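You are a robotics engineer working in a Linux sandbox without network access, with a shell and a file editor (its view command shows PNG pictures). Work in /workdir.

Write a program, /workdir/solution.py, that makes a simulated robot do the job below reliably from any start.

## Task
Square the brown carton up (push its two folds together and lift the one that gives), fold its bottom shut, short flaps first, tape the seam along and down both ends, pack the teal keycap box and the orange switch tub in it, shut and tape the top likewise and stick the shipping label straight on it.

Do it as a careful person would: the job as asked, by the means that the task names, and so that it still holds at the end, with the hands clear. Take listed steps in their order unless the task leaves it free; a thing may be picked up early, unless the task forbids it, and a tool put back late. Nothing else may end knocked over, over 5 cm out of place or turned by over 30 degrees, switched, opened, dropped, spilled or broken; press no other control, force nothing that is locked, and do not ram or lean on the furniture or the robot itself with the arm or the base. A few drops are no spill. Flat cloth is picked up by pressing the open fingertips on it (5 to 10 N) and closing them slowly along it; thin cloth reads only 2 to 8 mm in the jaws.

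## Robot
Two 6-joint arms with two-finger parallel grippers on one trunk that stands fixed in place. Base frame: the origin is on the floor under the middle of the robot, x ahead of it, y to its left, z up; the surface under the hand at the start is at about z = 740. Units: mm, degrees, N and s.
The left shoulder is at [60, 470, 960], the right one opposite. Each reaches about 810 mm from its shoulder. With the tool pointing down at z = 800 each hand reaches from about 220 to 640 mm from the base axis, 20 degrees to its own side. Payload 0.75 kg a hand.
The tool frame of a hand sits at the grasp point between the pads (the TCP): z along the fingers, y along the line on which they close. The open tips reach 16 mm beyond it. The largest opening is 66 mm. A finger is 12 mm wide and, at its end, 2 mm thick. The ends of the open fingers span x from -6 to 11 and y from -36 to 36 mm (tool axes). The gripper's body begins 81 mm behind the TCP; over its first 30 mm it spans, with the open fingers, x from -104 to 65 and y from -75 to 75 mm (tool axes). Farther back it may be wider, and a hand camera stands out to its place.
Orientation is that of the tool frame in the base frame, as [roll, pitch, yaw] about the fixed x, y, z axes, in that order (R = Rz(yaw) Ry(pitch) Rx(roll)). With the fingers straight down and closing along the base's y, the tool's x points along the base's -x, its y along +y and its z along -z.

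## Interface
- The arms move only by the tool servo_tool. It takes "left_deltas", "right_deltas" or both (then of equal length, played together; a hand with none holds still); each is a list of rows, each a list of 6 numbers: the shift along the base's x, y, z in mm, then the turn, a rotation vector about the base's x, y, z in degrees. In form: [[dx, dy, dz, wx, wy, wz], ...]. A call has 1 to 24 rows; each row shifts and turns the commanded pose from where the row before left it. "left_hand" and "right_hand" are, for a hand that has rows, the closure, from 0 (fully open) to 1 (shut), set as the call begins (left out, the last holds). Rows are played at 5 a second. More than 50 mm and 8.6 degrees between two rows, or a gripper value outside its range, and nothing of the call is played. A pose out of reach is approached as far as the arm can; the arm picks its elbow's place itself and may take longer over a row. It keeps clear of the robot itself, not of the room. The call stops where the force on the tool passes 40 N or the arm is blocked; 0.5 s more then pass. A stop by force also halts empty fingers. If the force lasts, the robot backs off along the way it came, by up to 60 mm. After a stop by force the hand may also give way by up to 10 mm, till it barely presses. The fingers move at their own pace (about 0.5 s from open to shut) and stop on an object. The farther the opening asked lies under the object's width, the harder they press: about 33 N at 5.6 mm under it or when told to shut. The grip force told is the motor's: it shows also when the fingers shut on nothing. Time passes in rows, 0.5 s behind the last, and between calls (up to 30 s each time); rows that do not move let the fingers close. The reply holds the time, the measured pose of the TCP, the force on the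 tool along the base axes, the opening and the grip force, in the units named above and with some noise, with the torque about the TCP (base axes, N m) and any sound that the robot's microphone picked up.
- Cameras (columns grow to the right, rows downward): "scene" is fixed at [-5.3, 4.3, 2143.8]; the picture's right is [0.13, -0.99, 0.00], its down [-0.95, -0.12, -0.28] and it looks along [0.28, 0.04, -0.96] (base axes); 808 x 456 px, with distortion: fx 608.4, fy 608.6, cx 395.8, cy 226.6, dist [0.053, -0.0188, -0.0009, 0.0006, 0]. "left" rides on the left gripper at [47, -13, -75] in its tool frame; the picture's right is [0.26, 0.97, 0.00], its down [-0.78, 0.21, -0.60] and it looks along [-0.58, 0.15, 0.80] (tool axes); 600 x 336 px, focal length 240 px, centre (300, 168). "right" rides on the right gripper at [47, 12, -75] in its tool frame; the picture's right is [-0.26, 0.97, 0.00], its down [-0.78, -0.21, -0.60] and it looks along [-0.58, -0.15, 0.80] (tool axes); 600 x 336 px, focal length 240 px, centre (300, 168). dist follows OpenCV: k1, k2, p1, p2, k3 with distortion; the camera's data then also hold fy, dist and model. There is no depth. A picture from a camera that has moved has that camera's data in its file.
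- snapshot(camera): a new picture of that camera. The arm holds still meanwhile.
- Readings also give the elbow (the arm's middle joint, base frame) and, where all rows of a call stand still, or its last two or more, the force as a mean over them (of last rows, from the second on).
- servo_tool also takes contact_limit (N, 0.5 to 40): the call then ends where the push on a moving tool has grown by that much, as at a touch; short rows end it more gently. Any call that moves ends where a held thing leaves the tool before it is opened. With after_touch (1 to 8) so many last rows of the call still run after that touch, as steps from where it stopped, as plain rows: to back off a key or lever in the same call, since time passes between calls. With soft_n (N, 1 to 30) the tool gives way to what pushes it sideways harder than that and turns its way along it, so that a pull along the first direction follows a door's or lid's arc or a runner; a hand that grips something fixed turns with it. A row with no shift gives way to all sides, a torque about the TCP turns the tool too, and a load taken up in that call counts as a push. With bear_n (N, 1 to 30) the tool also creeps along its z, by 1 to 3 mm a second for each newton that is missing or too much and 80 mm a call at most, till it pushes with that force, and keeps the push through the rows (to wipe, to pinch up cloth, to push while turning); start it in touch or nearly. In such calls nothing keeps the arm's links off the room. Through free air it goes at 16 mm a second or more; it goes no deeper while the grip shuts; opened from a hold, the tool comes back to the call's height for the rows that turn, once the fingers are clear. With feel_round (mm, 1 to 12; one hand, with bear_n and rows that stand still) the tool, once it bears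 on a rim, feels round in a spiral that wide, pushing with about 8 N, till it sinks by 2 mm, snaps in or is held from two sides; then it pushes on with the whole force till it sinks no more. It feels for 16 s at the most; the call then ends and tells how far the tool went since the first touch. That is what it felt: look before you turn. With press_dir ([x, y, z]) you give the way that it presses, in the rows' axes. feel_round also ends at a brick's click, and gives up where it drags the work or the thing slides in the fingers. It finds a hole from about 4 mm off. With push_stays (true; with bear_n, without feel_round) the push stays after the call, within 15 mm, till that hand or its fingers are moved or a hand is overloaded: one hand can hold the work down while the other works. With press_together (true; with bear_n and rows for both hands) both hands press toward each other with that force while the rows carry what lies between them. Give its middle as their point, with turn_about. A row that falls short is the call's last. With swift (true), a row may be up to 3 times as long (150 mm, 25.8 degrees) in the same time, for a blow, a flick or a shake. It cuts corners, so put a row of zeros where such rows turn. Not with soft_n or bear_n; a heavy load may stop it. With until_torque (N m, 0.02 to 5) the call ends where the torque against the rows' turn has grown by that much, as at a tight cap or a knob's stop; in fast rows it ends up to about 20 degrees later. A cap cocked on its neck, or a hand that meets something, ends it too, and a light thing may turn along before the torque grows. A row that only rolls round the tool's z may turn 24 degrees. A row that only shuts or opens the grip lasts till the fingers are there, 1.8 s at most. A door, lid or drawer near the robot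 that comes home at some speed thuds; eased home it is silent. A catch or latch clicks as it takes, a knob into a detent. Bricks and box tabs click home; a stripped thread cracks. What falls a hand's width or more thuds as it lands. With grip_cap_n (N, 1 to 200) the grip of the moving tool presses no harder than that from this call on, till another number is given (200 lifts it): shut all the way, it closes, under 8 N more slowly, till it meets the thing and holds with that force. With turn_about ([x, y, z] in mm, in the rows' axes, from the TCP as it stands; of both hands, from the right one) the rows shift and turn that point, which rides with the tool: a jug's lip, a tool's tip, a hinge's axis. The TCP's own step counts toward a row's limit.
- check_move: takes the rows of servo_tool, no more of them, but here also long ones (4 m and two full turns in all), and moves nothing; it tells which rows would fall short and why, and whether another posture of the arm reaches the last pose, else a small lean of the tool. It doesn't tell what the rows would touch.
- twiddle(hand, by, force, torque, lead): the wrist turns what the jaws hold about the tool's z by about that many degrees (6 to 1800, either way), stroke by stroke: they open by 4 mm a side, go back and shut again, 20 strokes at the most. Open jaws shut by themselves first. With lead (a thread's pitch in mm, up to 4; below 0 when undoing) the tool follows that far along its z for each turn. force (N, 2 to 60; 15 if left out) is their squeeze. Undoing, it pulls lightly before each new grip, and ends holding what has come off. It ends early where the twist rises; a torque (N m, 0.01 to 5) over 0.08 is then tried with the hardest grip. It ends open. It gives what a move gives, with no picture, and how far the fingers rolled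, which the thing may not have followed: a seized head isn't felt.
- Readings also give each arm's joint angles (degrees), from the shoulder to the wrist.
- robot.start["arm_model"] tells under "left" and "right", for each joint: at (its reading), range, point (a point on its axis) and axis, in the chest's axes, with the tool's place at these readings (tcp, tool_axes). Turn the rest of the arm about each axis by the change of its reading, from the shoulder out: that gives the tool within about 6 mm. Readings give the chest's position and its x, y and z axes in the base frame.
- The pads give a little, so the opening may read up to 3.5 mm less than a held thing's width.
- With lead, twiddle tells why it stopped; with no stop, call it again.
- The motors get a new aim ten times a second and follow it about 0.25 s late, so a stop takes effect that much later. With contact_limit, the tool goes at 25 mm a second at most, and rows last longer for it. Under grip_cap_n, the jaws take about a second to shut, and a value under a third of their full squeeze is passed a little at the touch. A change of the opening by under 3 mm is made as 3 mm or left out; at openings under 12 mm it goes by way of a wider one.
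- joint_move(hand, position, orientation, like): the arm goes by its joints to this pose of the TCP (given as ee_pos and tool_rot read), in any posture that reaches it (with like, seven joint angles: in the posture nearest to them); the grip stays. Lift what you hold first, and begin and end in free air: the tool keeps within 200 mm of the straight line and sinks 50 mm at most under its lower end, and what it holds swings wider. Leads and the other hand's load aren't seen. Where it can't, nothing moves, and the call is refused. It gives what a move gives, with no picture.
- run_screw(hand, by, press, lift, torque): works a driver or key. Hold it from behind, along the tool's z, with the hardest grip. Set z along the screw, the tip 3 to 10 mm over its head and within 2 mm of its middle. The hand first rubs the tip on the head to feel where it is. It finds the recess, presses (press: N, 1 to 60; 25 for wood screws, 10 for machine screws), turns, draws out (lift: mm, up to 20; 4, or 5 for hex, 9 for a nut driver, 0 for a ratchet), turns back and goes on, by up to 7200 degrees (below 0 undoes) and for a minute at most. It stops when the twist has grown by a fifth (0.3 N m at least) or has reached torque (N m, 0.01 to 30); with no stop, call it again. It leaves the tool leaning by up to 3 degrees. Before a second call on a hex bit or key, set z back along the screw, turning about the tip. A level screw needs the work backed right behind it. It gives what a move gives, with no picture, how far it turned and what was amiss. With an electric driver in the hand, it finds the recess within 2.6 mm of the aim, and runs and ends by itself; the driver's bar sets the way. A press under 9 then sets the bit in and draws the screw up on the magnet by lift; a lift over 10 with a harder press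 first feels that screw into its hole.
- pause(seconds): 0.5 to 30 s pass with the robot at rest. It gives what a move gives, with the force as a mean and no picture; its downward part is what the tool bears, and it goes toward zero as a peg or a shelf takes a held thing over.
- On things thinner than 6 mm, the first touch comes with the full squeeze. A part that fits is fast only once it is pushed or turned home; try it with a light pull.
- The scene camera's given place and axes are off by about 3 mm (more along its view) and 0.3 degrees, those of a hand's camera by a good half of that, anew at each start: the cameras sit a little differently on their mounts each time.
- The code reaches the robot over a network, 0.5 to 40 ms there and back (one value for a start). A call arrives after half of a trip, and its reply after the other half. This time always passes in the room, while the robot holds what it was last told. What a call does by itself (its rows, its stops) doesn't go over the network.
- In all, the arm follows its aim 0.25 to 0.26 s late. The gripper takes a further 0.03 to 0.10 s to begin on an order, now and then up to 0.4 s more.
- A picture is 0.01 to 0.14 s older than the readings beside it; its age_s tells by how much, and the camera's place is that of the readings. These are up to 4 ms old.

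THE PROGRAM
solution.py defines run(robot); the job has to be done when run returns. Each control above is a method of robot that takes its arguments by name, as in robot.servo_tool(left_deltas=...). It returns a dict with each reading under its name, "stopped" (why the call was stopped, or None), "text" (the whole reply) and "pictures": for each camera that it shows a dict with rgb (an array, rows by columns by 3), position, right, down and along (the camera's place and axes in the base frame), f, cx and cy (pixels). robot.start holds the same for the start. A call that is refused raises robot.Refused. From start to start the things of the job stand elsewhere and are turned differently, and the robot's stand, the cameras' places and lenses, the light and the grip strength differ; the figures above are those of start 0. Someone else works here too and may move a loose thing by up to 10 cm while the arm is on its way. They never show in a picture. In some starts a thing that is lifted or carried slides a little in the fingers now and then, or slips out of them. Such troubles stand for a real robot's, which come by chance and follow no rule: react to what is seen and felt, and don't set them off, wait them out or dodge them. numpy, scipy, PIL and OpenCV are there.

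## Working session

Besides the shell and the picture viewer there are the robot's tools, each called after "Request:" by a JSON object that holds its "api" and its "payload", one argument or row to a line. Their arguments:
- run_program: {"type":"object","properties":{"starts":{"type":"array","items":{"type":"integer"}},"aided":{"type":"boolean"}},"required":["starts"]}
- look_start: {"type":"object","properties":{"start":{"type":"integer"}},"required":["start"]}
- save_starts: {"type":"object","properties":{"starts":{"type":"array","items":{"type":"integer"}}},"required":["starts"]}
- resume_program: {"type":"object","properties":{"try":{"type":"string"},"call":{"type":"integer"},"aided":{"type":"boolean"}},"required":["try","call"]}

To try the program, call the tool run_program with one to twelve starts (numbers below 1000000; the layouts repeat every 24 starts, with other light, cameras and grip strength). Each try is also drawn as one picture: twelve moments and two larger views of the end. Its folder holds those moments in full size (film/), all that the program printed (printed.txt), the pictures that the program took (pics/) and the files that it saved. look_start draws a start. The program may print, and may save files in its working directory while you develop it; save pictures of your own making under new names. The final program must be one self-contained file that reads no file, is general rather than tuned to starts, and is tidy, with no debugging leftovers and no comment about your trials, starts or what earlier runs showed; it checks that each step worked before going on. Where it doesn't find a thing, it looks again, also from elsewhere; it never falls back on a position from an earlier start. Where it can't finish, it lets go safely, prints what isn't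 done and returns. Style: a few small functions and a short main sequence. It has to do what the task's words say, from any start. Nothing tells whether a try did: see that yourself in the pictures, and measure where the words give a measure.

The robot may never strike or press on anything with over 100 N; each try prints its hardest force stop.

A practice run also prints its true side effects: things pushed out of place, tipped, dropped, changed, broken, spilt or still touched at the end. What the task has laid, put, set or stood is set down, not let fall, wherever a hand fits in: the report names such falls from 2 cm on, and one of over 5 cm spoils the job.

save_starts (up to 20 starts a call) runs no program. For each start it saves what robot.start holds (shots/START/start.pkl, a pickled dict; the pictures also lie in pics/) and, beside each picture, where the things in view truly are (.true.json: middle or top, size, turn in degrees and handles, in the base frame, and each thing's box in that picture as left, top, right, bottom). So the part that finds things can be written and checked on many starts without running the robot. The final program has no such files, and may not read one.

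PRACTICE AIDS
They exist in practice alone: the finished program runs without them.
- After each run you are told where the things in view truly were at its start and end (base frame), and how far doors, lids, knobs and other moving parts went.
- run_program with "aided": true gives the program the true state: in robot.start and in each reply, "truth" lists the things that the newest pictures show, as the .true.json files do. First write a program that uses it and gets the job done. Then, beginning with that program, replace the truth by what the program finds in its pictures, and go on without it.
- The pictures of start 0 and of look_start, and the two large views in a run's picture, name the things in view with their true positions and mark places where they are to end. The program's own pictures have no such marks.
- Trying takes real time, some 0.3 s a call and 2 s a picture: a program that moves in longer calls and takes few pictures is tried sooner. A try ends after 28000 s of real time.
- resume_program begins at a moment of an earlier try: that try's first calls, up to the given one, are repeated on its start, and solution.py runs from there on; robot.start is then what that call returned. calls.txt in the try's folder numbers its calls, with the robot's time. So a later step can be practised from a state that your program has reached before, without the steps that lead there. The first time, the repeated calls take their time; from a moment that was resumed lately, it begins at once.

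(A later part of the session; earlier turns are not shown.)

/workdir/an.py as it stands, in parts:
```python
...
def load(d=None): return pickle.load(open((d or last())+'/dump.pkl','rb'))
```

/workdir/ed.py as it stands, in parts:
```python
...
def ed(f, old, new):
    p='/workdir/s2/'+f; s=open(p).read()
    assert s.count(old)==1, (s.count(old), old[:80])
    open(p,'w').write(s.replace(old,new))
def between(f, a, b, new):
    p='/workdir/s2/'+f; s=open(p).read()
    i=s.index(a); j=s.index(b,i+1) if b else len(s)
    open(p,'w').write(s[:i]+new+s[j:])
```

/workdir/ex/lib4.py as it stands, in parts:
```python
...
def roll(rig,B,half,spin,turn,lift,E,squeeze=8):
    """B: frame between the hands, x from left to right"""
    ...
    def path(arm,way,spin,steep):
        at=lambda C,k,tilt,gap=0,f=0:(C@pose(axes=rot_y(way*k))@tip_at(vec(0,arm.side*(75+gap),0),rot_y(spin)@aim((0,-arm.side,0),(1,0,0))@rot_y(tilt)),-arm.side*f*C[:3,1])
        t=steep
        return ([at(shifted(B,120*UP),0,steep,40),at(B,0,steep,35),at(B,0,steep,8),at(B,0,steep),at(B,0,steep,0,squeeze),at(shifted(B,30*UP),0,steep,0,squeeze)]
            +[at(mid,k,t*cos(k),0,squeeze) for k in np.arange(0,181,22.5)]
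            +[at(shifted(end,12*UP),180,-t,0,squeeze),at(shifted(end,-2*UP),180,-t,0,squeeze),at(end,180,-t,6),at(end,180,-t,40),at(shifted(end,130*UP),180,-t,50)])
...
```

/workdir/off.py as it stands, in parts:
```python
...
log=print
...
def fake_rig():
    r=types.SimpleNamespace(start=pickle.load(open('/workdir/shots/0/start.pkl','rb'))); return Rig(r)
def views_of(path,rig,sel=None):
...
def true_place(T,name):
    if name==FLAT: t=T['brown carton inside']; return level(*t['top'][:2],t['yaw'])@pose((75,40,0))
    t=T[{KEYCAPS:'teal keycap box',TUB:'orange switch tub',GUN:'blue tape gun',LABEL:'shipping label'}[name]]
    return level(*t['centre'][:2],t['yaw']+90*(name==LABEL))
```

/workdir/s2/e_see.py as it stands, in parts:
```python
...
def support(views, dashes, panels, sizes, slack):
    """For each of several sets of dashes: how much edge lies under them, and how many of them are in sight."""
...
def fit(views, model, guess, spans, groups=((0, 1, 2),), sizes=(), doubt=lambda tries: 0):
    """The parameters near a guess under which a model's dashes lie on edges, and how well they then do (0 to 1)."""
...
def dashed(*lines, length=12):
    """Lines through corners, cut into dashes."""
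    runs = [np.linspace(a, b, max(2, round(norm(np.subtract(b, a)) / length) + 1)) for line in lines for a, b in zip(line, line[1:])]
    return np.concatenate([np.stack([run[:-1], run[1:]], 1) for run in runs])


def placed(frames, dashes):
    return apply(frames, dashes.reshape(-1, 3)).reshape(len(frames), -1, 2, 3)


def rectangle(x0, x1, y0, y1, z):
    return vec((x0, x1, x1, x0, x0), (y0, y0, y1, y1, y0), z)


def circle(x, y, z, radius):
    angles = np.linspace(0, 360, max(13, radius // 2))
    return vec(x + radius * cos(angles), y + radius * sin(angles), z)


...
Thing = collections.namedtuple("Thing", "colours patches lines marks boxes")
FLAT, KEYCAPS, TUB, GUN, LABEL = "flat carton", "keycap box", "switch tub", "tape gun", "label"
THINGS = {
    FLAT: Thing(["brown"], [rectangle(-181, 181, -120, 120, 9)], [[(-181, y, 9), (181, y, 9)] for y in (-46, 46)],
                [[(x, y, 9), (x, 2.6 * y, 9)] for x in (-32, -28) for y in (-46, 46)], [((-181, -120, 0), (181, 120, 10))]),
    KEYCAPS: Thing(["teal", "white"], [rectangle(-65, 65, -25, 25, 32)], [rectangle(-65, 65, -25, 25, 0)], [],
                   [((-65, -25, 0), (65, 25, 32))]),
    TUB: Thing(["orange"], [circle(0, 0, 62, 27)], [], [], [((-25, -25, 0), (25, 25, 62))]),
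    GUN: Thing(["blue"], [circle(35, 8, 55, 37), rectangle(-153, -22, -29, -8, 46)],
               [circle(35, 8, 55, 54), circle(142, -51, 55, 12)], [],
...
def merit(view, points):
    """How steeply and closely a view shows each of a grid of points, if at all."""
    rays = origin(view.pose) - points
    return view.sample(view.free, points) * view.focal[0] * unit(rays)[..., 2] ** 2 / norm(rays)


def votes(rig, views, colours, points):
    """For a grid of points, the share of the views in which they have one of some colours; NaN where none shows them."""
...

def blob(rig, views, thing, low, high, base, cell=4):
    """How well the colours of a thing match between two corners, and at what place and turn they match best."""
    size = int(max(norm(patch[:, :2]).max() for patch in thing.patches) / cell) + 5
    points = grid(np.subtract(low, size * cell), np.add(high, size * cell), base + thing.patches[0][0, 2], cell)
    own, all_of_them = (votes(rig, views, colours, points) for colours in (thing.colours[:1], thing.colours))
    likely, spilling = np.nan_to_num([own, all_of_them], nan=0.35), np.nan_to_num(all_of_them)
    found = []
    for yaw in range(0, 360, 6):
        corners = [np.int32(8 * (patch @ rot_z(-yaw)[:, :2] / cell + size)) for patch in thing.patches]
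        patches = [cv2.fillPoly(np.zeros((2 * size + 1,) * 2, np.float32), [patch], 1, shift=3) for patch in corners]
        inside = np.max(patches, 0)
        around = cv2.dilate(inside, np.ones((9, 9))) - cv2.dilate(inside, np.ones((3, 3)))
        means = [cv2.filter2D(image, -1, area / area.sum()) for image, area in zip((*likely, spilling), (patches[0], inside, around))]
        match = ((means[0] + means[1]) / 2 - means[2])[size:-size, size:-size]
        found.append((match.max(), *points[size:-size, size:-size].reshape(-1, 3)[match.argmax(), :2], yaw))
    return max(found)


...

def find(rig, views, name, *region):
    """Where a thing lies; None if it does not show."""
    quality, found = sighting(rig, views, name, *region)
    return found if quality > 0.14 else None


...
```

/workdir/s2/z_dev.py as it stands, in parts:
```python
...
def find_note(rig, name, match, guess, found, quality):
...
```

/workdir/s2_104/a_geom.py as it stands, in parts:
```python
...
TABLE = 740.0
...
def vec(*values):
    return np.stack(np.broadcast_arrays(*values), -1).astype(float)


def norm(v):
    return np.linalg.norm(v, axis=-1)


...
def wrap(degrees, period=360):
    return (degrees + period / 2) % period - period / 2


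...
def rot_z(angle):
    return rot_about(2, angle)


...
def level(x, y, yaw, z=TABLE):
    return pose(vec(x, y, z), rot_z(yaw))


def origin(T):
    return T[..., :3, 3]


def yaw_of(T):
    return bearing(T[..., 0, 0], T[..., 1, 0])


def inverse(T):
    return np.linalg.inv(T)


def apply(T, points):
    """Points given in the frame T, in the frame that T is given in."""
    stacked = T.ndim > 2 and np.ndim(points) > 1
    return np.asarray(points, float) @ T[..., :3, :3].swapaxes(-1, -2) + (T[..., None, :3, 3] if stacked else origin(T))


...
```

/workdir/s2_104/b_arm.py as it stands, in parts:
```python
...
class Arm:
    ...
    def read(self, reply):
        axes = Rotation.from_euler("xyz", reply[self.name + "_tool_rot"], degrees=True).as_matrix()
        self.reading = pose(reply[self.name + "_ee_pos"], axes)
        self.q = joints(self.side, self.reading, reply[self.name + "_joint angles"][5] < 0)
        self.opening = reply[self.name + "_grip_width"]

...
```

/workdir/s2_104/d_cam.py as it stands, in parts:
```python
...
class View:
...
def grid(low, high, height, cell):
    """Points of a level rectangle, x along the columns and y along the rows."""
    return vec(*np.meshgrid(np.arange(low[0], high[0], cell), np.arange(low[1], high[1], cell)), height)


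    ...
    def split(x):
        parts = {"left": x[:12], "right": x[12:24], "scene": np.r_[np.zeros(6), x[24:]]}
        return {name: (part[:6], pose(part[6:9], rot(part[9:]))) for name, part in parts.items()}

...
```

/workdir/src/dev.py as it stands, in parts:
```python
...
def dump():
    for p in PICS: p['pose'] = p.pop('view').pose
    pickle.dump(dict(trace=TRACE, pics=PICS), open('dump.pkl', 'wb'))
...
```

```bash
cd /workdir && cat s2/z_dev.py && ls runs/105_start48 && W=170 ./lg.sh 105 48 | head -50
```

```text
import pickle, os, glob, inspect, time, traceback
np.set_printoptions(suppress=True, linewidth=250, precision=1)
START = int(os.getcwd().split('start')[-1]) if 'start' in os.getcwd() else -1
class D: last = {}; said = (); calls = 0; truth = None; known = {}; t = 0; pics = []; gauge = np.eye(4); pairs = []; extra = {}; rows = []
def log(*a):
    with open('log.txt', 'a') as f: print(*a, file=f)
SKIP = ('leg', 'rows_needed', '<genexpr>', 'let_spring', 'pick_best', 'site_scores', 'better_site', 'vantage', 'approach', 'ask', 'play', 'follow', 'move', 'grip', 'wait', 'settle', 'travel', 'best_of', 'best_poses', 'best_axes', 'views_from', 'persist', '__init__', 'lead', 'plan', 'jump', 'g', 'push_along')
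def where():
    f = inspect.currentframe().f_back.f_back
    while f.f_back and (f.f_code.co_name in SKIP or f.f_code.co_name.startswith('<')): f = f.f_back
    return '%s:%d' % (f.f_code.co_name, f.f_lineno)
def tstate():
    T = {t['name']: t for t in D.truth or []}
    c = T.get('brown carton'); c = 'C%d,%d,%d ' % (*c['centre'][:2], c['yaw']) if c else ''
    return c + ' '.join(''.join(w[0] for w in n.split()[2:]) + '=%d' % t['now'] for n, t in sorted(T.items()) if 'now' in t and abs(t['now']) > 3)
def note(rig, r, args):
    arms = [a for a in rig.arms if a.name + '_deltas' in args or args.get('hand') == a.name]
    s = ' #%d %s ' % (D.calls, where())
    for a in arms: s += '%s%s e%s F%s w%.1f ' % (a.name[0], np.int32(origin(a.pose)), np.int32(np.rint(difference(a.target, a.pose)[:3])), np.int32(r[a.name + '_ft_force']), a.opening); D.grip = max(getattr(D, 'grip', 0), r[a.name + '_gripper_force'])
    for t in D.truth or []:
        if rig.left.weight and t['name'] == 'blue tape gun': s += 'slip%s ' % np.int32(np.rint(true_slip(rig, t)[0]))
    for t in D.truth or []:
        n = t['name']
        if 'centre' in t and n.split()[-1] in ('box', 'tub', 'gun', 'carton', 'feeder', 'wall'):
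            if n in D.last and norm(np.subtract(t['centre'], D.last[n][0])) > 30 and abs(t['centre'][2] - D.last[n][0][2]) < 3 and not any(len(a.held) for a in rig.arms if norm(origin(a.pose) - t['centre']) < 120) and where().split(':')[0] not in ('slide_shut', 'drag') and where().split(':')[0] not in ('slide_flat', 'swivel', 'stand_up', 'take_between', 'push_folds') and n not in D.said:
                log('MOVED', n, D.last[n], t['centre'], '#%d' % D.calls, where(), [np.int32(origin(a.pose) - D.last[n][0]) for a in rig.arms]) if D.calls - D.last[n][1] < 4 and (not n.endswith('wall') or n.split()[-2] == 'back') else 0
            D.last[n] = t['centre'], D.calls
    extra = [l for l in r['text'].split('\n') if not l.startswith(('left', 'right', 'chest', 't:', 'truth', 'stops so far', 'stopped in row'))]
    log(s, ('STOP ' + r['stopped'][:120]) if r['stopped'] else '', extra or '', tstate())
def keep(rig, v):
    D.pics.append(dict(cam=v.name, rgb=cv2.imencode('.jpg', v.rgb, [cv2.IMWRITE_JPEG_QUALITY, 97, cv2.IMWRITE_JPEG_SAMPLING_FACTOR, cv2.IMWRITE_JPEG_SAMPLING_FACTOR_444])[1], pose=v.pose, focal=v.focal, centre=v.centre, dist=v.dist, where=where(),
        q={a.name: a.q + a.offsets for a in rig.arms}, opening={a.name: a.opening for a in rig.arms}, truth=D.truth, call=D.calls, gauge=D.gauge, carton=rig.carton and (rig.carton.top, rig.carton.state()), view=v if len(D.pics) < 19 else None))
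    log(' #%d PIC %d %s' % (D.calls, len(D.pics) - 1, v.name))
def plan_note(arm, scores): log(' ' * int(scores.max() > 3) + 'plan', where(), arm.name[0], round(scores.max()))
def route_note(arm, way, margin):
    if margin < 0 or len(way) > 1: log(' ' * int(margin >= 0) + 'route', where(), arm.name[0], len(way), round(margin))
def site_note(sites, score, needs):
    i = score.argmax(); log('site', where(), origin(sites[i])[:2], round(yaw_of(sites[i])), 'margins', [round(n(sites[i:i + 1]).max()) for n in needs], 'score', round(score[i]), 'here', round(score[0]))
def trouble_note(step, trouble): log('TROUBLE', step.__name__, str(trouble)[:95], '#%d' % D.calls, [(f.name, f.lineno) for f in traceback.extract_tb(trouble.__traceback__) if f.name not in SKIP][-2:])
def true_place(T, name):
    if name == FLAT: t = T['brown carton inside']; return level(*t['top'][:2], t['yaw']) @ pose((75, 40, 0))
    t = T[{KEYCAPS: 'teal keycap box', TUB: 'orange switch tub', GUN: 'blue tape gun', LABEL: 'shipping label'}[name]]
    return level(*t['centre'][:2], t['yaw'] + 90 * (name == LABEL))
def find_note(rig, name, match, guess, found, quality):
    s = 'find %s m%.2f q%.2f %s %d' % (name, match, quality, np.int32(origin(found)[:2]), yaw_of(found))
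    try:
        T = true_place(D.known, name); E = inverse(D.gauge @ T) @ found
        s += ' err %s %.1f' % (origin(E)[:2], 0 if name == TUB else wrap(yaw_of(E), 180 if name == KEYCAPS else 360))
        if len(D.pairs) < 5:
            D.pairs.append((origin(T), origin(found)))
            if len(D.pairs) == 5:
                a, b = np.array(D.pairs).transpose(1, 0, 2)
                p = least_squares(lambda p: (apply(level(*p, 0), a) - b).ravel(), [0, 0, 0], loss='soft_l1', f_scale=2); D.gauge = level(*p.x, 0); s += ' gauge %s res %s' % (p.x, norm(p.fun.reshape(-1, 3)))
    except KeyError: pass
    log(s)
def true_state(K, guess, gauge):
    """x, y, yaw, skew, flaps of the standing carton; None if it does not stand"""
    c = {}
    for n, t in K.items():
        w = n.split()
        if n == 'brown carton':
            if abs(t['tilt'] - 90) > 12 or abs(t['foot_top_z'][1] - t['foot_top_z'][0] - 95) > 20: return None
            c['front'] = t['centre']
        elif n.endswith('wall'): c[w[2]] = t['centre']
        elif n.endswith('flap'): c.setdefault(w[2], t['pivot'])
    if len(c) < 3: return None
    c = {n: apply(gauge, p)[:2] for n, p in c.items()}
    for a, b, e, f in (('left', 'right', 'front', 'back'), ('right', 'left', 'front', 'back'), ('front', 'back', 'left', 'right'), ('back', 'front', 'left', 'right')):
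        if a not in c: c[a] = c[e] + c[f] - c[b]
    yaw = guess + wrap(bearing(*(c['left'] - c['right'])) - guess, 180); mid = sum(c.values()) / 4
    skew = -wrap(bearing(*(c['front'] - c['back'])) - yaw - 90, 180); frame = level(*mid, yaw); flaps = np.full(4, np.nan)
    for n, t in K.items():
        if n.endswith('flap') and t['pivot'][2] > 825:
            p = apply(inverse(frame), apply(gauge, t['pivot'])); flaps[round(bearing(p[0] / 107, p[1] / 77) / 90) % 4] = t['now']
    return np.r_[mid, yaw, skew, flaps]
def carton_note(old, c, quality, n):
    s = 'carton #%d P%d q%.2f %s' % (D.calls, len(D.pics) - n, quality, np.int32(np.rint(c.state())))
    t = true_state({t['name']: t for p in D.pics[-n:] for t in p['truth'] or []}, yaw_of(old.frame), D.gauge)
    D.pics[-1]['fit'] = c.state(), quality, t
    good = t is not None and quality > .235 and not (np.abs(t - c.state()) > (4, 4, 2.5, 5, 12, 8, 12, 8)).any()
    log(' ' * int(good and 0) + s, '' if t is None or good else 'true %s' % np.round(t))
    if isinstance(c, LyingCarton):
        K = {t['name']: t for p in D.pics[-3:] for t in p['truth'] or []}
        if 'brown carton back wall' in K: log('lying err', (apply(c.panels(*c.state())[RIGHT], (0, 0, -47)) - apply(D.gauge, K['brown carton back wall']['centre'])).round(), K['brown carton back wall']['now'] - 90)
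def true_slip(rig, t):
    c, h = apply(D.gauge, [t['centre'], t['handles'][0]]); T = rig.left.pose
    G = lambda p: shifted(GUN_GRASP, (p[1], 0, p[2])) @ pose((0, 0, 0), rot_y(p[0]))
    r = least_squares(lambda p: np.r_[(apply(T @ inverse(G(p)), [(0, 0, 29), (-93, -17, 29)]) - [c, h]).ravel(), p[1] * .1, p[2] * .1], [0, 0, 0])
    return r.x, G(r.x)
def gun_note(rig, grasp, quality):
    s = 'gun q%.2f %s' % (quality, difference(GUN_GRASP, grasp))
    if 'blue tape gun' in D.known: x, G = true_slip(rig, D.known['blue tape gun']); s += ' true %s roller err %s' % (x, apply(G @ inverse(grasp), ROLLER) - ROLLER)
    log(s)
def tape_note(rig, grasp, want):
    T = inverse(rig.carton.frame) @ rig.left.pose @ inverse(grasp); s = ''
    for t in D.truth or []:
        if t['name'] == 'blue tape gun':
            c, h = apply(inverse(rig.carton.frame) @ D.gauge, [t['centre'], t['handles'][0]]); u = unit(c - h); v = unit(np.cross((0, 1, 0), u))
            a = bearing(93, 17); x, y = cos(a) * u - sin(a) * v, sin(a) * u + cos(a) * v; s = 'T%s%d' % ((c + 142 * x - 51 * y).round(), round(bearing(-x[2], -x[0])))
    log(' roller', want, apply(T, ROLLER).round(), round(bearing(-T[2, 0], -T[0, 0])), s, 'w%.1f' % rig.left.opening)
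class Counting:
    def __init__(s, robot): s._r = robot; s.start = robot.start; s.Refused = robot.Refused; D.truth = robot.start.get('truth'); D.known = {t['name']: t for t in D.truth or []}
    def __getattr__(s, name):
        def g(**kw):
            D.calls += 1; r = getattr(s._r, name)(**kw); D.truth = r.get('truth', D.truth); D.t = r.get('t', D.t)
            D.known.update({t['name']: t for t in r.get('truth', [])})
            return r
        return g
def stage(rig, name, **extra):
    for p in D.pics:
        if p['view']: p['view'].cache.clear()
    rig.wait(); log('== STAGE', name, 'call', D.calls, 't', round(D.t), 'cpu', round(time.process_time()), 'grip', getattr(D, 'grip', 0), 'MB', __import__('resource').getrusage(0).ru_maxrss // 1024)
    r = {k: v for k, v in rig.__dict__.items() if k not in ('robot', 'left', 'right', 'arms', 'carton')}
    pickle.dump(dict(name=name, step=D.step, call=D.calls, rig=r, arms=[a.__dict__ for a in rig.arms], carton=rig.carton and (rig.carton.top, rig.carton.state()), kind=type(rig.carton).__name__, known=D.known, gauge=D.gauge, extra=extra), open('state_%.2f.pkl' % D.t, 'wb'))
def restore(rig, d):
    rig.__dict__.update(d["rig"])
    for a, v in zip(rig.arms, d['arms']): a.__dict__.update(v)
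    if d['carton']: top, p = d['carton']; rig.carton = globals()[d.get('kind', 'Carton')](level(*p[:3]), top, p[3], p[4:])
    D.known, D.gauge, D.calls, D.extra, D.pairs, D.step = d['known'], d['gauge'], d['call'], d['extra'], [0] * 5, d['step']
def run(robot):
    robot = Counting(robot); D.step = -1
    if robot.start['t'] > 0:
        robot.start = {**robot.start, 'pictures': pickle.load(open('/workdir/shots/0/start.pkl', 'rb'))['pictures']}
    rig = Rig(robot)
    if robot.start['t'] > 0:
        f = min(sorted(glob.glob('/workdir/runs/*_start%d/state_*.pkl' % START))[::-1], key=lambda f: round(abs(float(f[:-4].split('_')[-1]) - robot.start['t']), 1))
        log('resumed', f, robot.start['t']); restore(rig, pickle.load(open(f, 'rb')))
    try:
        if 'experiment' in globals(): experiment(rig)
        else:
            for D.step in range(D.step + 1, LAST):
                persist(rig, STEPS[D.step], tries=TRIES); stage(rig, STEPS[D.step].__name__)
    except Failed as e: trouble_note(run, e); View(rig); View(rig, rig.left); View(rig, rig.right)
    except Exception: log('CRASH', traceback.format_exc())
    finally:
        for p in D.pics:
            v = p.pop('view'); p['pose'] = v.pose if v else p['pose']
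        pickle.dump(dict(pics=D.pics), open('dump.pkl', 'wb'))
STEPS = [s for s, _ in STEPS] + [park]; LAST = len(STEPS); TRIES = 5
calls.txt
dump.pkl
film
film.png
log.txt
pics
printed.txt
solution.py
state_116.70.pkl
state_245.00.pkl
state_332.10.pkl
state_368.30.pkl
state_506.20.pkl
--- 105_start48
furniture 198.0 644.0 642.0
find flat carton m0.77 q0.21 [389 159] -68 err [-5.3 -2.6] 0.8
find keycap box m0.74 q0.26 [317 -240] -55 err [1.8 -0.3] -0.6
find switch tub m0.61 q0.46 [422 -79] -8 err [1.3 -2.9] 0.0
find tape gun m0.68 q0.29 [504 518] 159 err [63.2 -2.2] 142.5
find label m0.88 q0.55 [537 -125] -1 err [-3.2 2.3] 0.6 gauge [1.2 14.9 -1.5] res [9.6 6.7 2.3 48.4 2.1]
== survey call 69 t 117 cpu 30 grip 0.2 MB 319
find switch tub m0.72 q0.29 [423 -79] -6 err [1.4 1.9] 0.0
find switch tub m0.51 q0.25 [423 -80] -11 err [2 2.7] 0.0
still switch tub 1.0
find keycap box m0.62 q0.23 [316 -242] -55 err [-7.8 0.1] 0.9
MOVED teal keycap box ([318.0, -242.0, 756.0], 86) [306.0, -285.0, 756.0] #89 topple:2607 [array([-6, 691, 288], dtype=int32), array([-27, 39, 60], dtype=int32)]
find keycap box m0.42 q0.17 [303 -291] -56 err [-8.6 -1.9] 1.7
still keycap box 51.0
find keycap box m0.50 q0.23 [304 -291] -56 err [-9 -2.4] 2.0
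find keycap box m0.60 q0.21 [294 -278] -57 err [6.8 -1.1] 1.1
find keycap box m0.59 q0.20 [294 -279] -57 err [5.9 -0.6] 1.2
TOPPLED [([287.0, -301.0, 756.0], 0), ([402.0, -80.0, 767.0], 89)]
find keycap box m0.41 q0.23 [281 -350] -148 err [-48.5 28.9] 89.0
find toppled keycap box m0.38 q0.26 [266 -370] 31
find keycap box m0.43 q0.29 [274 -354] -148 err [-48.7 37.3] 89.4
find toppled keycap box m0.40 q0.12 [520 -533] 28
find keycap box m0.43 q0.35 [286 -299] -55 err [-8.7 -2] 2.0
find toppled keycap box m0.41 q0.12 [523 -534] 26
find switch tub m0.35 q0.05 [417 -500] 0 err [311.8 288.5] 0.0
find toppled switch tub m0.38 q0.27 [303 -329] 119
find switch tub m0.35 q0.02 [204 -435] -4 err [401.4 84.4] 0.0
find toppled switch tub m0.60 q0.32 [398 -75] 148
find toppled switch tub m0.81 q0.23 [401 -79] 142
find toppled switch tub m0.63 q0.17 [360 -48] -38
still toppled switch tub 51.0
find toppled switch tub m0.84 q0.24 [400 -79] 143
find toppled switch tub m0.61 q0.19 [360 -48] -39
still toppled switch tub 51.0
find toppled switch tub m0.72 q0.23 [400 -79] 141
== clear_table call 183 t 245 cpu 46 grip 27.5 MB 319
find flat carton m0.89 q0.28 [393 158] -69 err [1.3 -7.2] 3.3
site squaring [363 85] -100 [15, 18, 19, 18, 11, 11] score 9 here -1011
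slide clearance 29.0 6 7 [393 160 -69] [363 85 -100]
find flat carton m0.88 q0.29 [360 82] -101 err [5.7 -6.3] 1.0
site squaring [363 85] -100 [15, 18, 19, 18, 11, 11] score 9 here 9
fold miss [1.9 1.1] span 371.1
fold miss [2.4 1.3] span 362.2
fold miss [-1.3 -0.1] span 372.4
fold miss [-1 0.9] span 361.9
fold miss [-0.6 1] span 360.7
gain 12.3
carton #242 P58 q0.29 [392 156 -107 5 45 -2 -1 3] 
lying err [-10 -4 -1] 5.200000000000003
```

```bash
cd /workdir && cat > t_find.py <<'EOF'
# replay all finds of some runs offline: python3 t_find.py glob [name filter]
from off import *
import re,os
G=sighting.__globals__; G['find_note']=lambda rig,name,match,*a: G.__setitem__('M',match)
def cases(d):
    L=open(d+'/log.txt').read().split('\n'); pics=[]; last=None; out=[]; fresh=[]
    for i,l in enumerate(L):
        m=re.match(r' #\d+ PIC (\d+) (\w+)',l)
        if m: fresh.append(int(m[1]))
        if l.startswith('carton #') or l.startswith('gun q') or l.startswith('label in hand') : fresh=fresh[-3:]
        m=re.match(r'find ([a-z ]+) m([-\d.]+) q([-\d.]+) \[\s*(-?\d+)\s+(-?\d+)\] (-?\d+)',l)
        if m:
            if fresh: last=fresh; fresh=[]
            out.append((m[1],last,float(m[2]),float(m[3]),(int(m[4]),int(m[5]),int(m[6])),L[i+1].startswith('still')))
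    return out
for d in sorted(glob.glob(sys.argv[1])):
    rig=fake_rig(); st=pickle.load(open(sorted(glob.glob(d+'/state_*.pkl'),key=lambda f:float(f[:-4].split('_')[-1]))[0],'rb')); rig.gains=st['rig']['gains']
    P=pickle.load(open(d+'/dump.pkl','rb'))['pics']; known={}; K=[]
    for p in P: known={**known,**{t['name']:t for t in p['truth'] or []}}; K.append(known)
    for name,idx,m0,q0,p0,still in cases(d):
        if len(sys.argv)>2 and not re.search(sys.argv[2],name) or name not in (FLAT,KEYCAPS,TUB,GUN): continue
        if len(idx)>15: idx=[i for i in idx if i<19 or P[i]['cam']!='scene']; region=()
        else:
            idx=idx[-1:] if still else idx[-2:]; region=None
        try: T=st['gauge']@true_place(K[idx[-1]],name)
        except KeyError: continue
        if region is None: at=origin(T)[:2]+(7,-9); region=(at-(100 if still else 140),at+(100 if still else 140))
        V=views_of(d,rig,idx); t=time.time(); q,F=sighting(rig,V,name,*region); E=inverse(T)@F
        per={TUB:1e-3,KEYCAPS:180}.get(name,360); e=norm(origin(E)[:2]),abs(wrap(yaw_of(E),per)); e0=norm(origin(T)[:2]-p0[:2]),abs(wrap(yaw_of(T)-p0[2],per))
        print(d[5:],name,idx[-1],len(idx),'old m%.2f q%.2f e%d,%d'%(m0,q0,*e0),'new m%.2f q%.2f e%d,%d'%(G['M'],q,*e),'%.1fs'%(time.time()-t),'OLDBAD'*int(e0[0]>14 or e0[1]>7),'NEWBAD'*int(e[0]>14 or e[1]>7),flush=True)
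EOF
python3 - <<'EOF'
import sys; sys.path.insert(0,'/workdir')
from ed import *
between('e_see.py','def blob(','def find(rig','''def blobs(rig, views, thing, low, high, base, cell=4):
    """Where the colours of a thing match between two corners: rows of how well, x, y and yaw, the best first."""
    size = int(max(norm(patch[:, :2]).max() for patch in thing.patches) / cell) + 5
    points = grid(np.subtract(low, size * cell), np.add(high, size * cell), base + thing.patches[0][0, 2], cell)
    own, all_of_them = (votes(rig, views, colours, points) for colours in (thing.colours[:1], thing.colours))
    likely, spilling = np.nan_to_num([own, all_of_them], nan=0.35), np.nan_to_num(all_of_them)
    found = []
    for yaw in range(0, 360, 6):
        corners = [np.int32(8 * (patch @ rot_z(-yaw)[:, :2] / cell + size)) for patch in thing.patches]
        patches = [cv2.fillPoly(np.zeros((2 * size + 1,) * 2, np.float32), [patch], 1, shift=3) for patch in corners]
        inside = np.max(patches, 0)
        around = cv2.dilate(inside, np.ones((9, 9))) - cv2.dilate(inside, np.ones((3, 3)))
        means = [cv2.filter2D(image, -1, area / area.sum()) for image, area in zip((*likely, spilling), (patches[0], inside, around))]
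        match = ((means[0] + means[1]) / 2 - means[2])[size:-size, size:-size]
        found.append((match.max(), *points[size:-size, size:-size].reshape(-1, 3)[match.argmax(), :2], yaw))
    found = np.array(found)
    peaks = found[found[:, 0] >= np.max([np.roll(found[:, 0], shift) for shift in range(-3, 4)], 0)]
    return peaks[np.argsort(-peaks[:, 0])]


def sighting(rig, views, name, low=(230, -450), high=(720, 720), base=TABLE):
    """How well a thing shows between two corners, on the table or at another height, and where it then lies."""
    thing = THINGS[name]
    hopeful, dashes = blobs(rig, views, thing, low, high, base)[:4], dashed(*thing.patches, *thing.lines)
    hopeful = hopeful[hopeful[:, 0] > hopeful[0, 0] - 0.12]
    views = sorted(views, key=lambda view: merit(view, apply(level(*hopeful[0, 1:], base), dashes)).mean())[-4:]
    fits = [(match, *fit(views, lambda p: (placed(level(*p.T, base), dashes), None), guess, (14, 14, 8))) for match, *guess in hopeful]
    match, best, quality = max(fits, key=lambda found: found[0] / 2 + found[2])
    ends = level(*best[:2], best[2] + vec(0, 180), base)
    found = ends[support(views, placed(ends, dashed(*thing.marks)), None, (), 3)[0].argmax() if thing.marks else 0]
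    find_note(rig, name, match, hopeful, found, quality)  # DEV
    return quality * (match > 0.37), found


''')
ed('e_see.py','GUN: Thing(["blue"], [circle(35, 8, 55, 37), rectangle(-153, -22, -29, -8, 46)],','GUN: Thing(["blue"], [rectangle(-153, -22, -29, -8, 46), circle(35, 8, 55, 37)],')
EOF
cat ed.py; grep -n "^def find" s2/e_see.py; (python3 t_find.py 'runs/105_start*' 'tape gun' > /tmp/f1.txt &  python3 t_find.py 'runs/104_start*' 'tape gun' > /tmp/f2.txt; wait); cat /tmp/f1.txt /tmp/f2.txt | wc -l; grep -h BAD /tmp/f1.txt /tmp/f2.txt
```

```text
# ed(file, old, new): replace exactly once in s2/
def ed(f, old, new):
    p='/workdir/s2/'+f; s=open(p).read()
    assert s.count(old)==1, (s.count(old), old[:80])
    open(p,'w').write(s.replace(old,new))
def between(f, a, b, new):
    p='/workdir/s2/'+f; s=open(p).read()
    i=s.index(a); j=s.index(b,i+1) if b else len(s)
    open(p,'w').write(s[:i]+new+s[j:])
203:def find(rig, views, name, *region):
209:def find_furniture(rig, views):
285
105_start48 tape gun 22 21 old m0.68 q0.29 e48,143 new m0.60 q0.28 e20,1 2.6s OLDBAD NEWBAD
105_start48 tape gun 80 2 old m0.69 q0.27 e18,54 new m0.69 q0.41 e19,0 0.9s OLDBAD NEWBAD
105_start48 tape gun 82 2 old m0.69 q0.28 e19,54 new m0.70 q0.32 e16,1 1.0s OLDBAD NEWBAD
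105_start48 tape gun 84 2 old m0.70 q0.43 e19,1 new m0.73 q0.42 e19,2 1.0s OLDBAD NEWBAD
105_start48 tape gun 86 2 old m0.75 q0.42 e18,0 new m0.76 q0.42 e18,1 1.0s OLDBAD NEWBAD
105_start48 tape gun 87 1 old m0.42 q0.35 e19,0 new m0.58 q0.35 e19,1 0.8s OLDBAD NEWBAD
105_start48 tape gun 96 2 old m0.81 q0.41 e22,0 new m0.77 q0.41 e21,1 1.0s OLDBAD NEWBAD
105_start48 tape gun 101 2 old m0.81 q0.41 e23,0 new m0.77 q0.41 e22,1 1.0s OLDBAD NEWBAD
105_start48 tape gun 103 2 old m0.74 q0.43 e22,1 new m0.72 q0.43 e22,2 1.1s OLDBAD NEWBAD
105_start48 tape gun 104 1 old m0.41 q0.37 e23,1 new m0.62 q0.37 e23,1 0.8s OLDBAD NEWBAD
105_start48 tape gun 113 2 old m0.81 q0.41 e23,0 new m0.77 q0.41 e22,1 1.0s OLDBAD NEWBAD
105_start48 tape gun 121 2 old m0.80 q0.41 e21,0 new m0.76 q0.41 e21,1 1.0s OLDBAD NEWBAD
105_start48 tape gun 123 2 old m0.75 q0.43 e23,1 new m0.72 q0.43 e23,2 1.1s OLDBAD NEWBAD
105_start48 tape gun 124 1 old m0.42 q0.37 e23,1 new m0.61 q0.37 e23,2 0.8s OLDBAD NEWBAD
105_start48 tape gun 133 2 old m0.81 q0.41 e21,0 new m0.77 q0.41 e21,0 1.0s OLDBAD NEWBAD
105_start48 tape gun 138 2 old m0.81 q0.42 e22,0 new m0.78 q0.42 e21,0 1.0s OLDBAD NEWBAD
105_start48 tape gun 140 2 old m0.74 q0.43 e21,0 new m0.73 q0.42 e21,1 1.1s OLDBAD NEWBAD
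105_start48 tape gun 141 1 old m0.40 q0.37 e22,0 new m0.61 q0.36 e22,1 0.8s OLDBAD NEWBAD
105_start48 tape gun 143 2 old m0.80 q0.41 e23,0 new m0.79 q0.41 e22,1 1.0s OLDBAD NEWBAD
105_start48 tape gun 148 2 old m0.80 q0.40 e22,0 new m0.79 q0.40 e22,1 1.0s OLDBAD NEWBAD
105_start48 tape gun 150 2 old m0.76 q0.43 e23,1 new m0.75 q0.43 e22,2 0.8s OLDBAD NEWBAD
105_start48 tape gun 151 1 old m0.41 q0.37 e23,1 new m0.61 q0.37 e23,2 0.5s OLDBAD NEWBAD
105_start48 tape gun 160 2 old m0.81 q0.41 e23,0 new m0.76 q0.41 e22,1 0.7s OLDBAD NEWBAD
105_start59 tape gun 52 2 old m0.66 q0.24 e33,55 new m0.65 q0.36 e0,0 1.0s OLDBAD 
105_start59 tape gun 54 2 old m0.65 q0.24 e33,56 new m0.78 q0.35 e7,1 0.9s OLDBAD 
105_start59 tape gun 68 2 old m0.66 q0.24 e31,52 new m0.67 q0.36 e0,0 1.0s OLDBAD 
105_start59 tape gun 70 2 old m0.65 q0.24 e30,50 new m0.80 q0.35 e7,0 1.0s OLDBAD 
105_start59 tape gun 117 2 old m0.66 q0.24 e34,55 new m0.67 q0.36 e0,0 1.0s OLDBAD 
105_start59 tape gun 119 2 old m0.65 q0.24 e31,52 new m0.80 q0.35 e7,0 0.9s OLDBAD 
105_start59 tape gun 133 2 old m0.66 q0.30 e67,140 new m0.67 q0.36 e0,1 0.7s OLDBAD 
105_start59 tape gun 135 2 old m0.66 q0.30 e66,139 new m0.67 q0.36 e0,0 0.7s OLDBAD 
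105_start59 tape gun 147 2 old m0.66 q0.24 e32,53 new m0.67 q0.36 e1,0 0.7s OLDBAD 
105_start59 tape gun 149 2 old m0.65 q0.31 e67,139 new m0.80 q0.36 e6,0 0.7s OLDBAD 
105_start59 tape gun 151 2 old m0.66 q0.24 e34,54 new m0.67 q0.36 e0,0 0.7s OLDBAD 
105_start59 tape gun 153 2 old m0.65 q0.24 e30,51 new m0.80 q0.35 e6,0 0.8s OLDBAD 
105_start59 tape gun 160 2 old m0.66 q0.31 e67,139 new m0.67 q0.36 e0,0 0.7s OLDBAD 
105_start59 tape gun 162 2 old m0.65 q0.30 e67,140 new m0.66 q0.36 e0,0 0.7s OLDBAD 
105_start59 tape gun 174 2 old m0.66 q0.24 e33,54 new m0.67 q0.36 e0,0 1.0s OLDBAD 
105_start59 tape gun 176 2 old m0.65 q0.30 e66,141 new m0.80 q0.35 e7,0 0.9s OLDBAD 
105_start59 tape gun 178 2 old m0.66 q0.24 e33,55 new m0.68 q0.36 e0,0 0.7s OLDBAD 
105_start59 tape gun 180 2 old m0.65 q0.30 e67,138 new m0.80 q0.35 e7,0 0.7s OLDBAD 
105_start59 tape gun 187 2 old m0.66 q0.30 e67,140 new m0.68 q0.36 e0,0 0.7s OLDBAD 
105_start59 tape gun 189 2 old m0.66 q0.31 e67,140 new m0.67 q0.36 e0,0 0.8s OLDBAD 
105_start59 tape gun 196 2 old m0.66 q0.26 e33,56 new m0.77 q0.37 e0,1 0.7s OLDBAD 
105_start59 tape gun 203 2 old m0.66 q0.31 e68,140 new m0.67 q0.37 e1,0 0.7s OLDBAD 
105_start59 tape gun 205 2 old m0.66 q0.31 e68,139 new m0.66 q0.36 e0,0 0.7s OLDBAD 
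105_start59 tape gun 217 2 old m0.66 q0.31 e67,140 new m0.67 q0.36 e0,0 0.7s OLDBAD 
105_start59 tape gun 219 2 old m0.66 q0.31 e67,139 new m0.67 q0.36 e0,0 0.7s OLDBAD 
105_start59 tape gun 231 2 old m0.66 q0.31 e68,139 new m0.67 q0.36 e0,0 0.7s OLDBAD 
105_start59 tape gun 233 2 old m0.66 q0.31 e68,139 new m0.68 q0.36 e1,0 0.7s OLDBAD 
105_start59 tape gun 245 2 old m0.67 q0.31 e68,140 new m0.67 q0.37 e0,0 0.7s OLDBAD 
105_start59 tape gun 247 2 old m0.67 q0.31 e68,140 new m0.66 q0.37 e0,0 0.7s OLDBAD 
105_start59 tape gun 259 2 old m0.66 q0.25 e35,56 new m0.67 q0.36 e0,0 0.7s OLDBAD 
105_start59 tape gun 261 2 old m0.65 q0.25 e32,53 new m0.80 q0.35 e7,1 0.7s OLDBAD 
```

```bash
cd /workdir && (python3 t_find.py 'runs/105_start*' 'box|tub|flat' > /tmp/f1.txt &  python3 t_find.py 'runs/104_start*' 'box|tub|flat' > /tmp/f2.txt; wait); cat /tmp/f1.txt /tmp/f2.txt | wc -l; grep -h BAD /tmp/f1.txt /tmp/f2.txt | grep -v "start4[89]\|start50" | cut -c1-110 | head -50
```

```text
343
105_start55 keycap box 82 1 old m0.70 q0.18 e19,1 new m0.66 q0.19 e18,0 0.4s OLDBAD NEWBAD
105_start58 switch tub 28 1 old m0.35 q0.00 e144,0 new m0.35 q0.00 e143,0 0.3s OLDBAD NEWBAD
105_start60 keycap box 85 1 old m0.64 q0.17 e17,0 new m0.65 q0.19 e0,0 0.4s OLDBAD 
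104_start47 switch tub 28 2 old m0.35 q0.00 e283,0 new m0.35 q0.00 e159,0 0.4s OLDBAD NEWBAD
104_start47 switch tub 36 2 old m0.35 q0.02 e1040,0 new m0.35 q0.00 e124,0 0.4s OLDBAD NEWBAD
104_start47 switch tub 38 2 old m0.35 q0.00 e283,0 new m0.34 q0.00 e168,0 0.4s OLDBAD NEWBAD
104_start47 switch tub 46 2 old m0.35 q0.01 e1036,0 new m0.35 q0.00 e126,0 0.4s OLDBAD NEWBAD
104_start47 switch tub 48 2 old m0.35 q0.00 e283,0 new m0.33 q0.00 e168,0 0.4s OLDBAD NEWBAD
104_start47 switch tub 56 2 old m0.35 q0.04 e1028,0 new m0.35 q0.00 e132,0 0.5s OLDBAD NEWBAD
104_start47 switch tub 60 2 old m0.35 q0.00 e283,0 new m0.35 q0.00 e173,0 0.4s OLDBAD NEWBAD
104_start47 switch tub 68 2 old m0.35 q0.04 e1040,0 new m0.35 q0.00 e123,0 0.4s OLDBAD NEWBAD
104_start47 switch tub 70 2 old m0.35 q0.00 e283,0 new m0.34 q0.00 e166,0 0.4s OLDBAD NEWBAD
104_start47 switch tub 78 2 old m0.35 q0.04 e1031,0 new m0.35 q0.00 e126,0 0.4s OLDBAD NEWBAD
104_start47 switch tub 80 2 old m0.35 q0.00 e283,0 new m0.35 q0.00 e165,0 0.4s OLDBAD NEWBAD
104_start47 switch tub 88 2 old m0.35 q0.02 e1036,0 new m0.35 q0.00 e130,0 0.4s OLDBAD NEWBAD
104_start47 switch tub 90 2 old m0.35 q0.00 e283,0 new m0.35 q0.00 e171,0 0.4s OLDBAD NEWBAD
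104_start47 switch tub 98 2 old m0.35 q0.01 e1045,0 new m0.35 q0.00 e133,0 0.4s OLDBAD NEWBAD
104_start47 switch tub 102 2 old m0.35 q0.00 e283,0 new m0.35 q0.00 e170,0 0.4s OLDBAD NEWBAD
104_start47 switch tub 110 2 old m0.35 q0.02 e1040,0 new m0.35 q0.00 e133,0 0.4s OLDBAD NEWBAD
104_start47 switch tub 112 2 old m0.35 q0.00 e283,0 new m0.34 q0.00 e171,0 0.5s OLDBAD NEWBAD
104_start47 switch tub 120 2 old m0.35 q0.02 e1032,0 new m0.35 q0.00 e126,0 0.4s OLDBAD NEWBAD
104_start47 switch tub 122 2 old m0.35 q0.00 e283,0 new m0.35 q0.00 e165,0 0.4s OLDBAD NEWBAD
104_start47 switch tub 130 2 old m0.35 q0.01 e1042,0 new m0.35 q0.00 e128,0 0.4s OLDBAD NEWBAD
104_start47 switch tub 132 2 old m0.35 q0.00 e283,0 new m0.34 q0.00 e173,0 0.4s OLDBAD NEWBAD
104_start47 switch tub 140 2 old m0.35 q0.02 e1037,0 new m0.35 q0.00 e130,0 0.4s OLDBAD NEWBAD
104_start47 switch tub 144 2 old m0.35 q0.00 e283,0 new m0.34 q0.00 e168,0 0.4s OLDBAD NEWBAD
104_start47 switch tub 152 2 old m0.35 q0.03 e1032,0 new m0.35 q0.00 e133,0 0.4s OLDBAD NEWBAD
104_start47 switch tub 154 2 old m0.35 q0.00 e283,0 new m0.33 q0.00 e170,0 0.4s OLDBAD NEWBAD
104_start47 switch tub 162 2 old m0.35 q0.02 e1038,0 new m0.35 q0.00 e134,0 0.4s OLDBAD NEWBAD
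104_start47 switch tub 164 2 old m0.35 q0.00 e283,0 new m0.34 q0.00 e173,0 0.4s OLDBAD NEWBAD
104_start47 switch tub 172 2 old m0.35 q0.00 e1056,0 new m0.35 q0.00 e121,0 0.4s OLDBAD NEWBAD
104_start47 switch tub 174 2 old m0.35 q0.00 e283,0 new m0.33 q0.00 e173,0 0.4s OLDBAD NEWBAD
104_start47 switch tub 182 2 old m0.35 q0.02 e1045,0 new m0.35 q0.00 e135,0 0.4s OLDBAD NEWBAD
```

```bash
cd /workdir && grep -H "^MOVED" runs/09*_start*/log.txt runs/10*_start*/log.txt | grep -v topple | sed 's/runs\///; s/\/log.txt:MOVED//; s/array//g; s/, dtype=int32//g' | cut -c1-170 | tail -40; grep -H -A1 "hold_flaps" runs/10[45]_start*/log.txt | grep -c . ; for d in runs/10[45]_start*; do python3 - $d <<'EOF'
import sys,re
L=open(sys.argv[1]+'/log.txt').read().split('\n'); o=[]
for i,l in enumerate(L):
    if l.startswith('carton #') and any('hold_flaps' in k for k in L[i-4:i]): o.append(re.search(r'q([\d.]+)',l)[1])
print(sys.argv[1][5:],*o,end='; ')
EOF
done
```

```text
099_start7 brown carton back wall ([410.0, -10.0, 861.0], 278) [442.0, -13.0, 861.0] #279 slide_shut:1501 [([ -4, 158,  32]), ([-28, -65,  32])]
099_start7 brown carton ([338.0, 94.0, 861.0], 378) [360.0, 115.0, 862.0] #379 slide_shut:1501 [([105,  38,  33]), ([  -5, -161,   29])]
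099_start7 brown carton back wall ([452.0, -9.0, 861.0], 378) [406.0, -32.0, 862.0] #379 slide_shut:1501 [([ -8, 141,  33]), ([-119,  -58,   29])]
099_start7 teal keycap box ([360.0, -358.0, 756.0], 437) [339.0, -420.0, 756.0] #438 carry:1180 [([  0, 579, 331]), ([ 9, 15, 58])]
099_start7 brown carton ([350.0, 129.0, 787.0], 593) [337.0, 100.0, 787.0] #594 slide_shut:1501 [([51, 26, 27]), ([  31, -203,   33])]
099_start7 brown carton back wall ([410.0, -13.0, 788.0], 593) [443.0, -11.0, 788.0] #594 slide_shut:1501 [([ -8, 168,  26]), ([-28, -61,  32])]
100_start17 brown carton ([353.0, 90.0, 787.0], 669) [446.0, 266.0, 787.0] #670 put_gun_back:1851 [([ 82, 218, 450]), ([ -77, -661,  217])]
101_start10 brown carton ([328.0, 91.0, 861.0], 371) [354.0, 49.0, 861.0] #372 experiment:2544 [([ 87, 212, 358]), ([ -54, -662,  142])]
101_start13 teal keycap box ([337.0, -137.0, 756.0], 71) [275.0, -125.0, 756.0] #74 take_hold:1154 [([-26, 584, 289]), ([  3, -55,  54])]
101_start13 teal keycap box ([265.0, -122.0, 756.0], 96) [291.0, -106.0, 756.0] #97 take_hold:1157 [([ 37, 570, 360]), ([ 6, 10, 31])]
101_start13 brown carton ([300.0, 106.0, 861.0], 352) [342.0, 85.0, 861.0] #353 experiment:2544 [([114, 197, 360]), ([ -26, -677,  140])]
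101_start18 brown carton ([338.0, 94.0, 861.0], 326) [387.0, 42.0, 861.0] #327 experiment:2544 [([ 76, 208, 364]), ([ -61, -666,  141])]
101_start19 brown carton ([341.0, 95.0, 861.0], 337) [305.0, 19.0, 861.0] #338 experiment:2544 [([ 76, 208, 362]), ([ -65, -667,  141])]
101_start19 blue tape gun ([460.0, 352.0, 905.0], 425) [479.0, 487.0, 905.0] #426 fetch_gun:1934 [([ 12, 117, 145]), ([-183, -923,   97])]
101_start19 blue tape gun ([461.0, 351.0, 906.0], 448) [479.0, 487.0, 905.0] #449 fetch_gun:1934 [([ 12, 119, 143]), ([-184, -922,   96])]
101_start19 blue tape gun ([463.0, 350.0, 901.0], 473) [481.0, 487.0, 900.0] #474 fetch_gun:1934 [([ 11, 117, 144]), ([-186, -921,  101])]
101_start19 blue tape gun ([462.0, 358.0, 905.0], 503) [480.0, 491.0, 903.0] #504 fetch_gun:1934 [([ 12, 114, 143]), ([-184, -932,   97])]
101_start19 blue tape gun ([460.0, 352.0, 904.0], 528) [479.0, 485.0, 904.0] #529 fetch_gun:1934 [([ 16, 115, 144]), ([-182, -927,   98])]
101_start19 blue tape gun ([460.0, 355.0, 904.0], 552) [478.0, 489.0, 902.0] #553 fetch_gun:1934 [([ 14, 115, 143]), ([-182, -930,   98])]
101_start19 blue tape gun ([459.0, 356.0, 900.0], 577) [477.0, 490.0, 898.0] #578 fetch_gun:1934 [([ 14, 114, 145]), ([-181, -931,  102])]
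101_start19 blue tape gun ([460.0, 355.0, 903.0], 600) [479.0, 488.0, 902.0] #601 fetch_gun:1934 [([ 16, 114, 143]), ([-182, -930,   99])]
101_start22 brown carton ([359.0, 77.0, 861.0], 400) [341.0, 30.0, 861.0] #403 fetch_gun:1929 [([63,  0, 54]), ([ -82, -650,  146])]
103_start10 blue tape gun ([337.0, 523.0, 769.0], 390) [392.0, 399.0, 769.0] #391 tug_gun:1925 [([112, -67,   2]), ([  -60, -1095,   232])]
103_start22 teal keycap box ([348.0, -174.0, 756.0], 71) [360.0, -202.0, 756.0] #74 take_hold:1154 [([-37, 623, 287]), ([18,  0, 60])]
103_start23 blue tape gun ([347.0, 526.0, 769.0], 352) [402.0, 401.0, 769.0] #353 tug_gun:1925 [([ 97, -69,   0]), ([  -72, -1096,   234])]
103_start23 blue tape gun ([344.0, 438.0, 769.0], 617) [403.0, 392.0, 769.0] #618 tug_gun:1925 [([150,  32,   0]), ([  -75, -1007,   303])]
104_start27 teal keycap box ([370.0, -337.0, 756.0], 431) [342.0, -295.0, 756.0] #434 take_hold:1166 [([-24, 557, 332]), ([ 4,  0, 57])]
104_start29 orange switch tub ([363.0, 65.0, 771.0], 91) [305.0, 77.0, 771.0] #94 take_hold:1166 [([-51, 382, 275]), ([-1,  0, 62])]
104_start42 teal keycap box ([403.0, -84.0, 756.0], 74) [418.0, -20.0, 756.0] #75 take_hold:1167 [([-91, 533, 289]), ([ -6, -15,  58])]
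104_start45 teal keycap box ([306.0, -192.0, 756.0], 71) [306.0, -237.0, 756.0] #74 take_hold:1166 [([  5, 641, 288]), ([-1,  3, 57])]
104_start45 teal keycap box ([306.0, -237.0, 756.0], 74) [306.0, -278.0, 756.0] #75 take_hold:1167 [([  5, 686, 288]), ([-2, 49, 60])]
105_start54 teal keycap box ([317.0, -321.0, 756.0], 445) [334.0, -295.0, 756.0] #448 carry:1274 [([ 13, 543, 328]), ([ 5,  0, 55])]
105_start54 teal keycap box ([334.0, -295.0, 756.0], 448) [366.0, -246.0, 756.0] #449 carry:1274 [([ -3, 517, 328]), ([-12, -26,  60])]
105_start59 blue tape gun ([446.0, 514.0, 769.0], 714) [427.0, 445.0, 769.0] #715 tug_gun:1983 [([ -77, -107,    3]), ([ -172, -1086,   230])]
105_start59 blue tape gun ([441.0, 517.0, 769.0], 821) [426.0, 445.0, 769.0] #822 tug_gun:1983 [([ -74, -110,    4]), ([ -166, -1091,   235])]
105_start59 blue tape gun ([444.0, 514.0, 769.0], 932) [429.0, 444.0, 769.0] #933 tug_gun:1983 [([ -75, -110,    1]), ([ -171, -1085,   234])]
105_start59 blue tape gun ([445.0, 513.0, 769.0], 994) [427.0, 446.0, 769.0] #995 tug_gun:1983 [([ -77, -104,    2]), ([ -170, -1084,   233])]
105_start59 blue tape gun ([443.0, 515.0, 769.0], 1058) [425.0, 447.0, 769.0] #1059 tug_gun:1983 [([ -75, -107,    1]), ([ -169, -1084,   231])]
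105_start59 blue tape gun ([442.0, 513.0, 769.0], 1118) [427.0, 443.0, 769.0] #1119 tug_gun:1983 [([ -73, -108,    3]), ([ -166, -1083,   231])]
105_start59 blue tape gun ([442.0, 514.0, 769.0], 1177) [426.0, 443.0, 769.0] #1178 tug_gun:1983 [([ -72, -109,    4]), ([ -165, -1084,   231])]
532
104_start24 0.29 0.24; 104_start26 0.27 0.17; 104_start27 0.31 0.26 0.23; 104_start29 0.27 0.22; 104_start37 0.25 0.23; 104_start41 0.28 0.22; 104_start42 0.26 0.24; 104_start43 0.26 0.19; 104_start44 0.28 0.23; 104_start45 0.28 0.29 0.21; 104_start46 0.26 0.20; 104_start47; 105_start48 0.13 0.18 0.12 0.13; 105_start49 0.31 0.24; 105_start50 0.26; 105_start52 0.28 0.27; 105_start54 0.30 0.30; 105_start55 0.24 0.20; 105_start56 0.28 0.23; 105_start57 0.28 0.29 0.27; 105_start58 0.27 0.18; 105_start59 0.30 0.27; 105_start60 0.29 0.21; 105_start66 0.31 0.27; 
```

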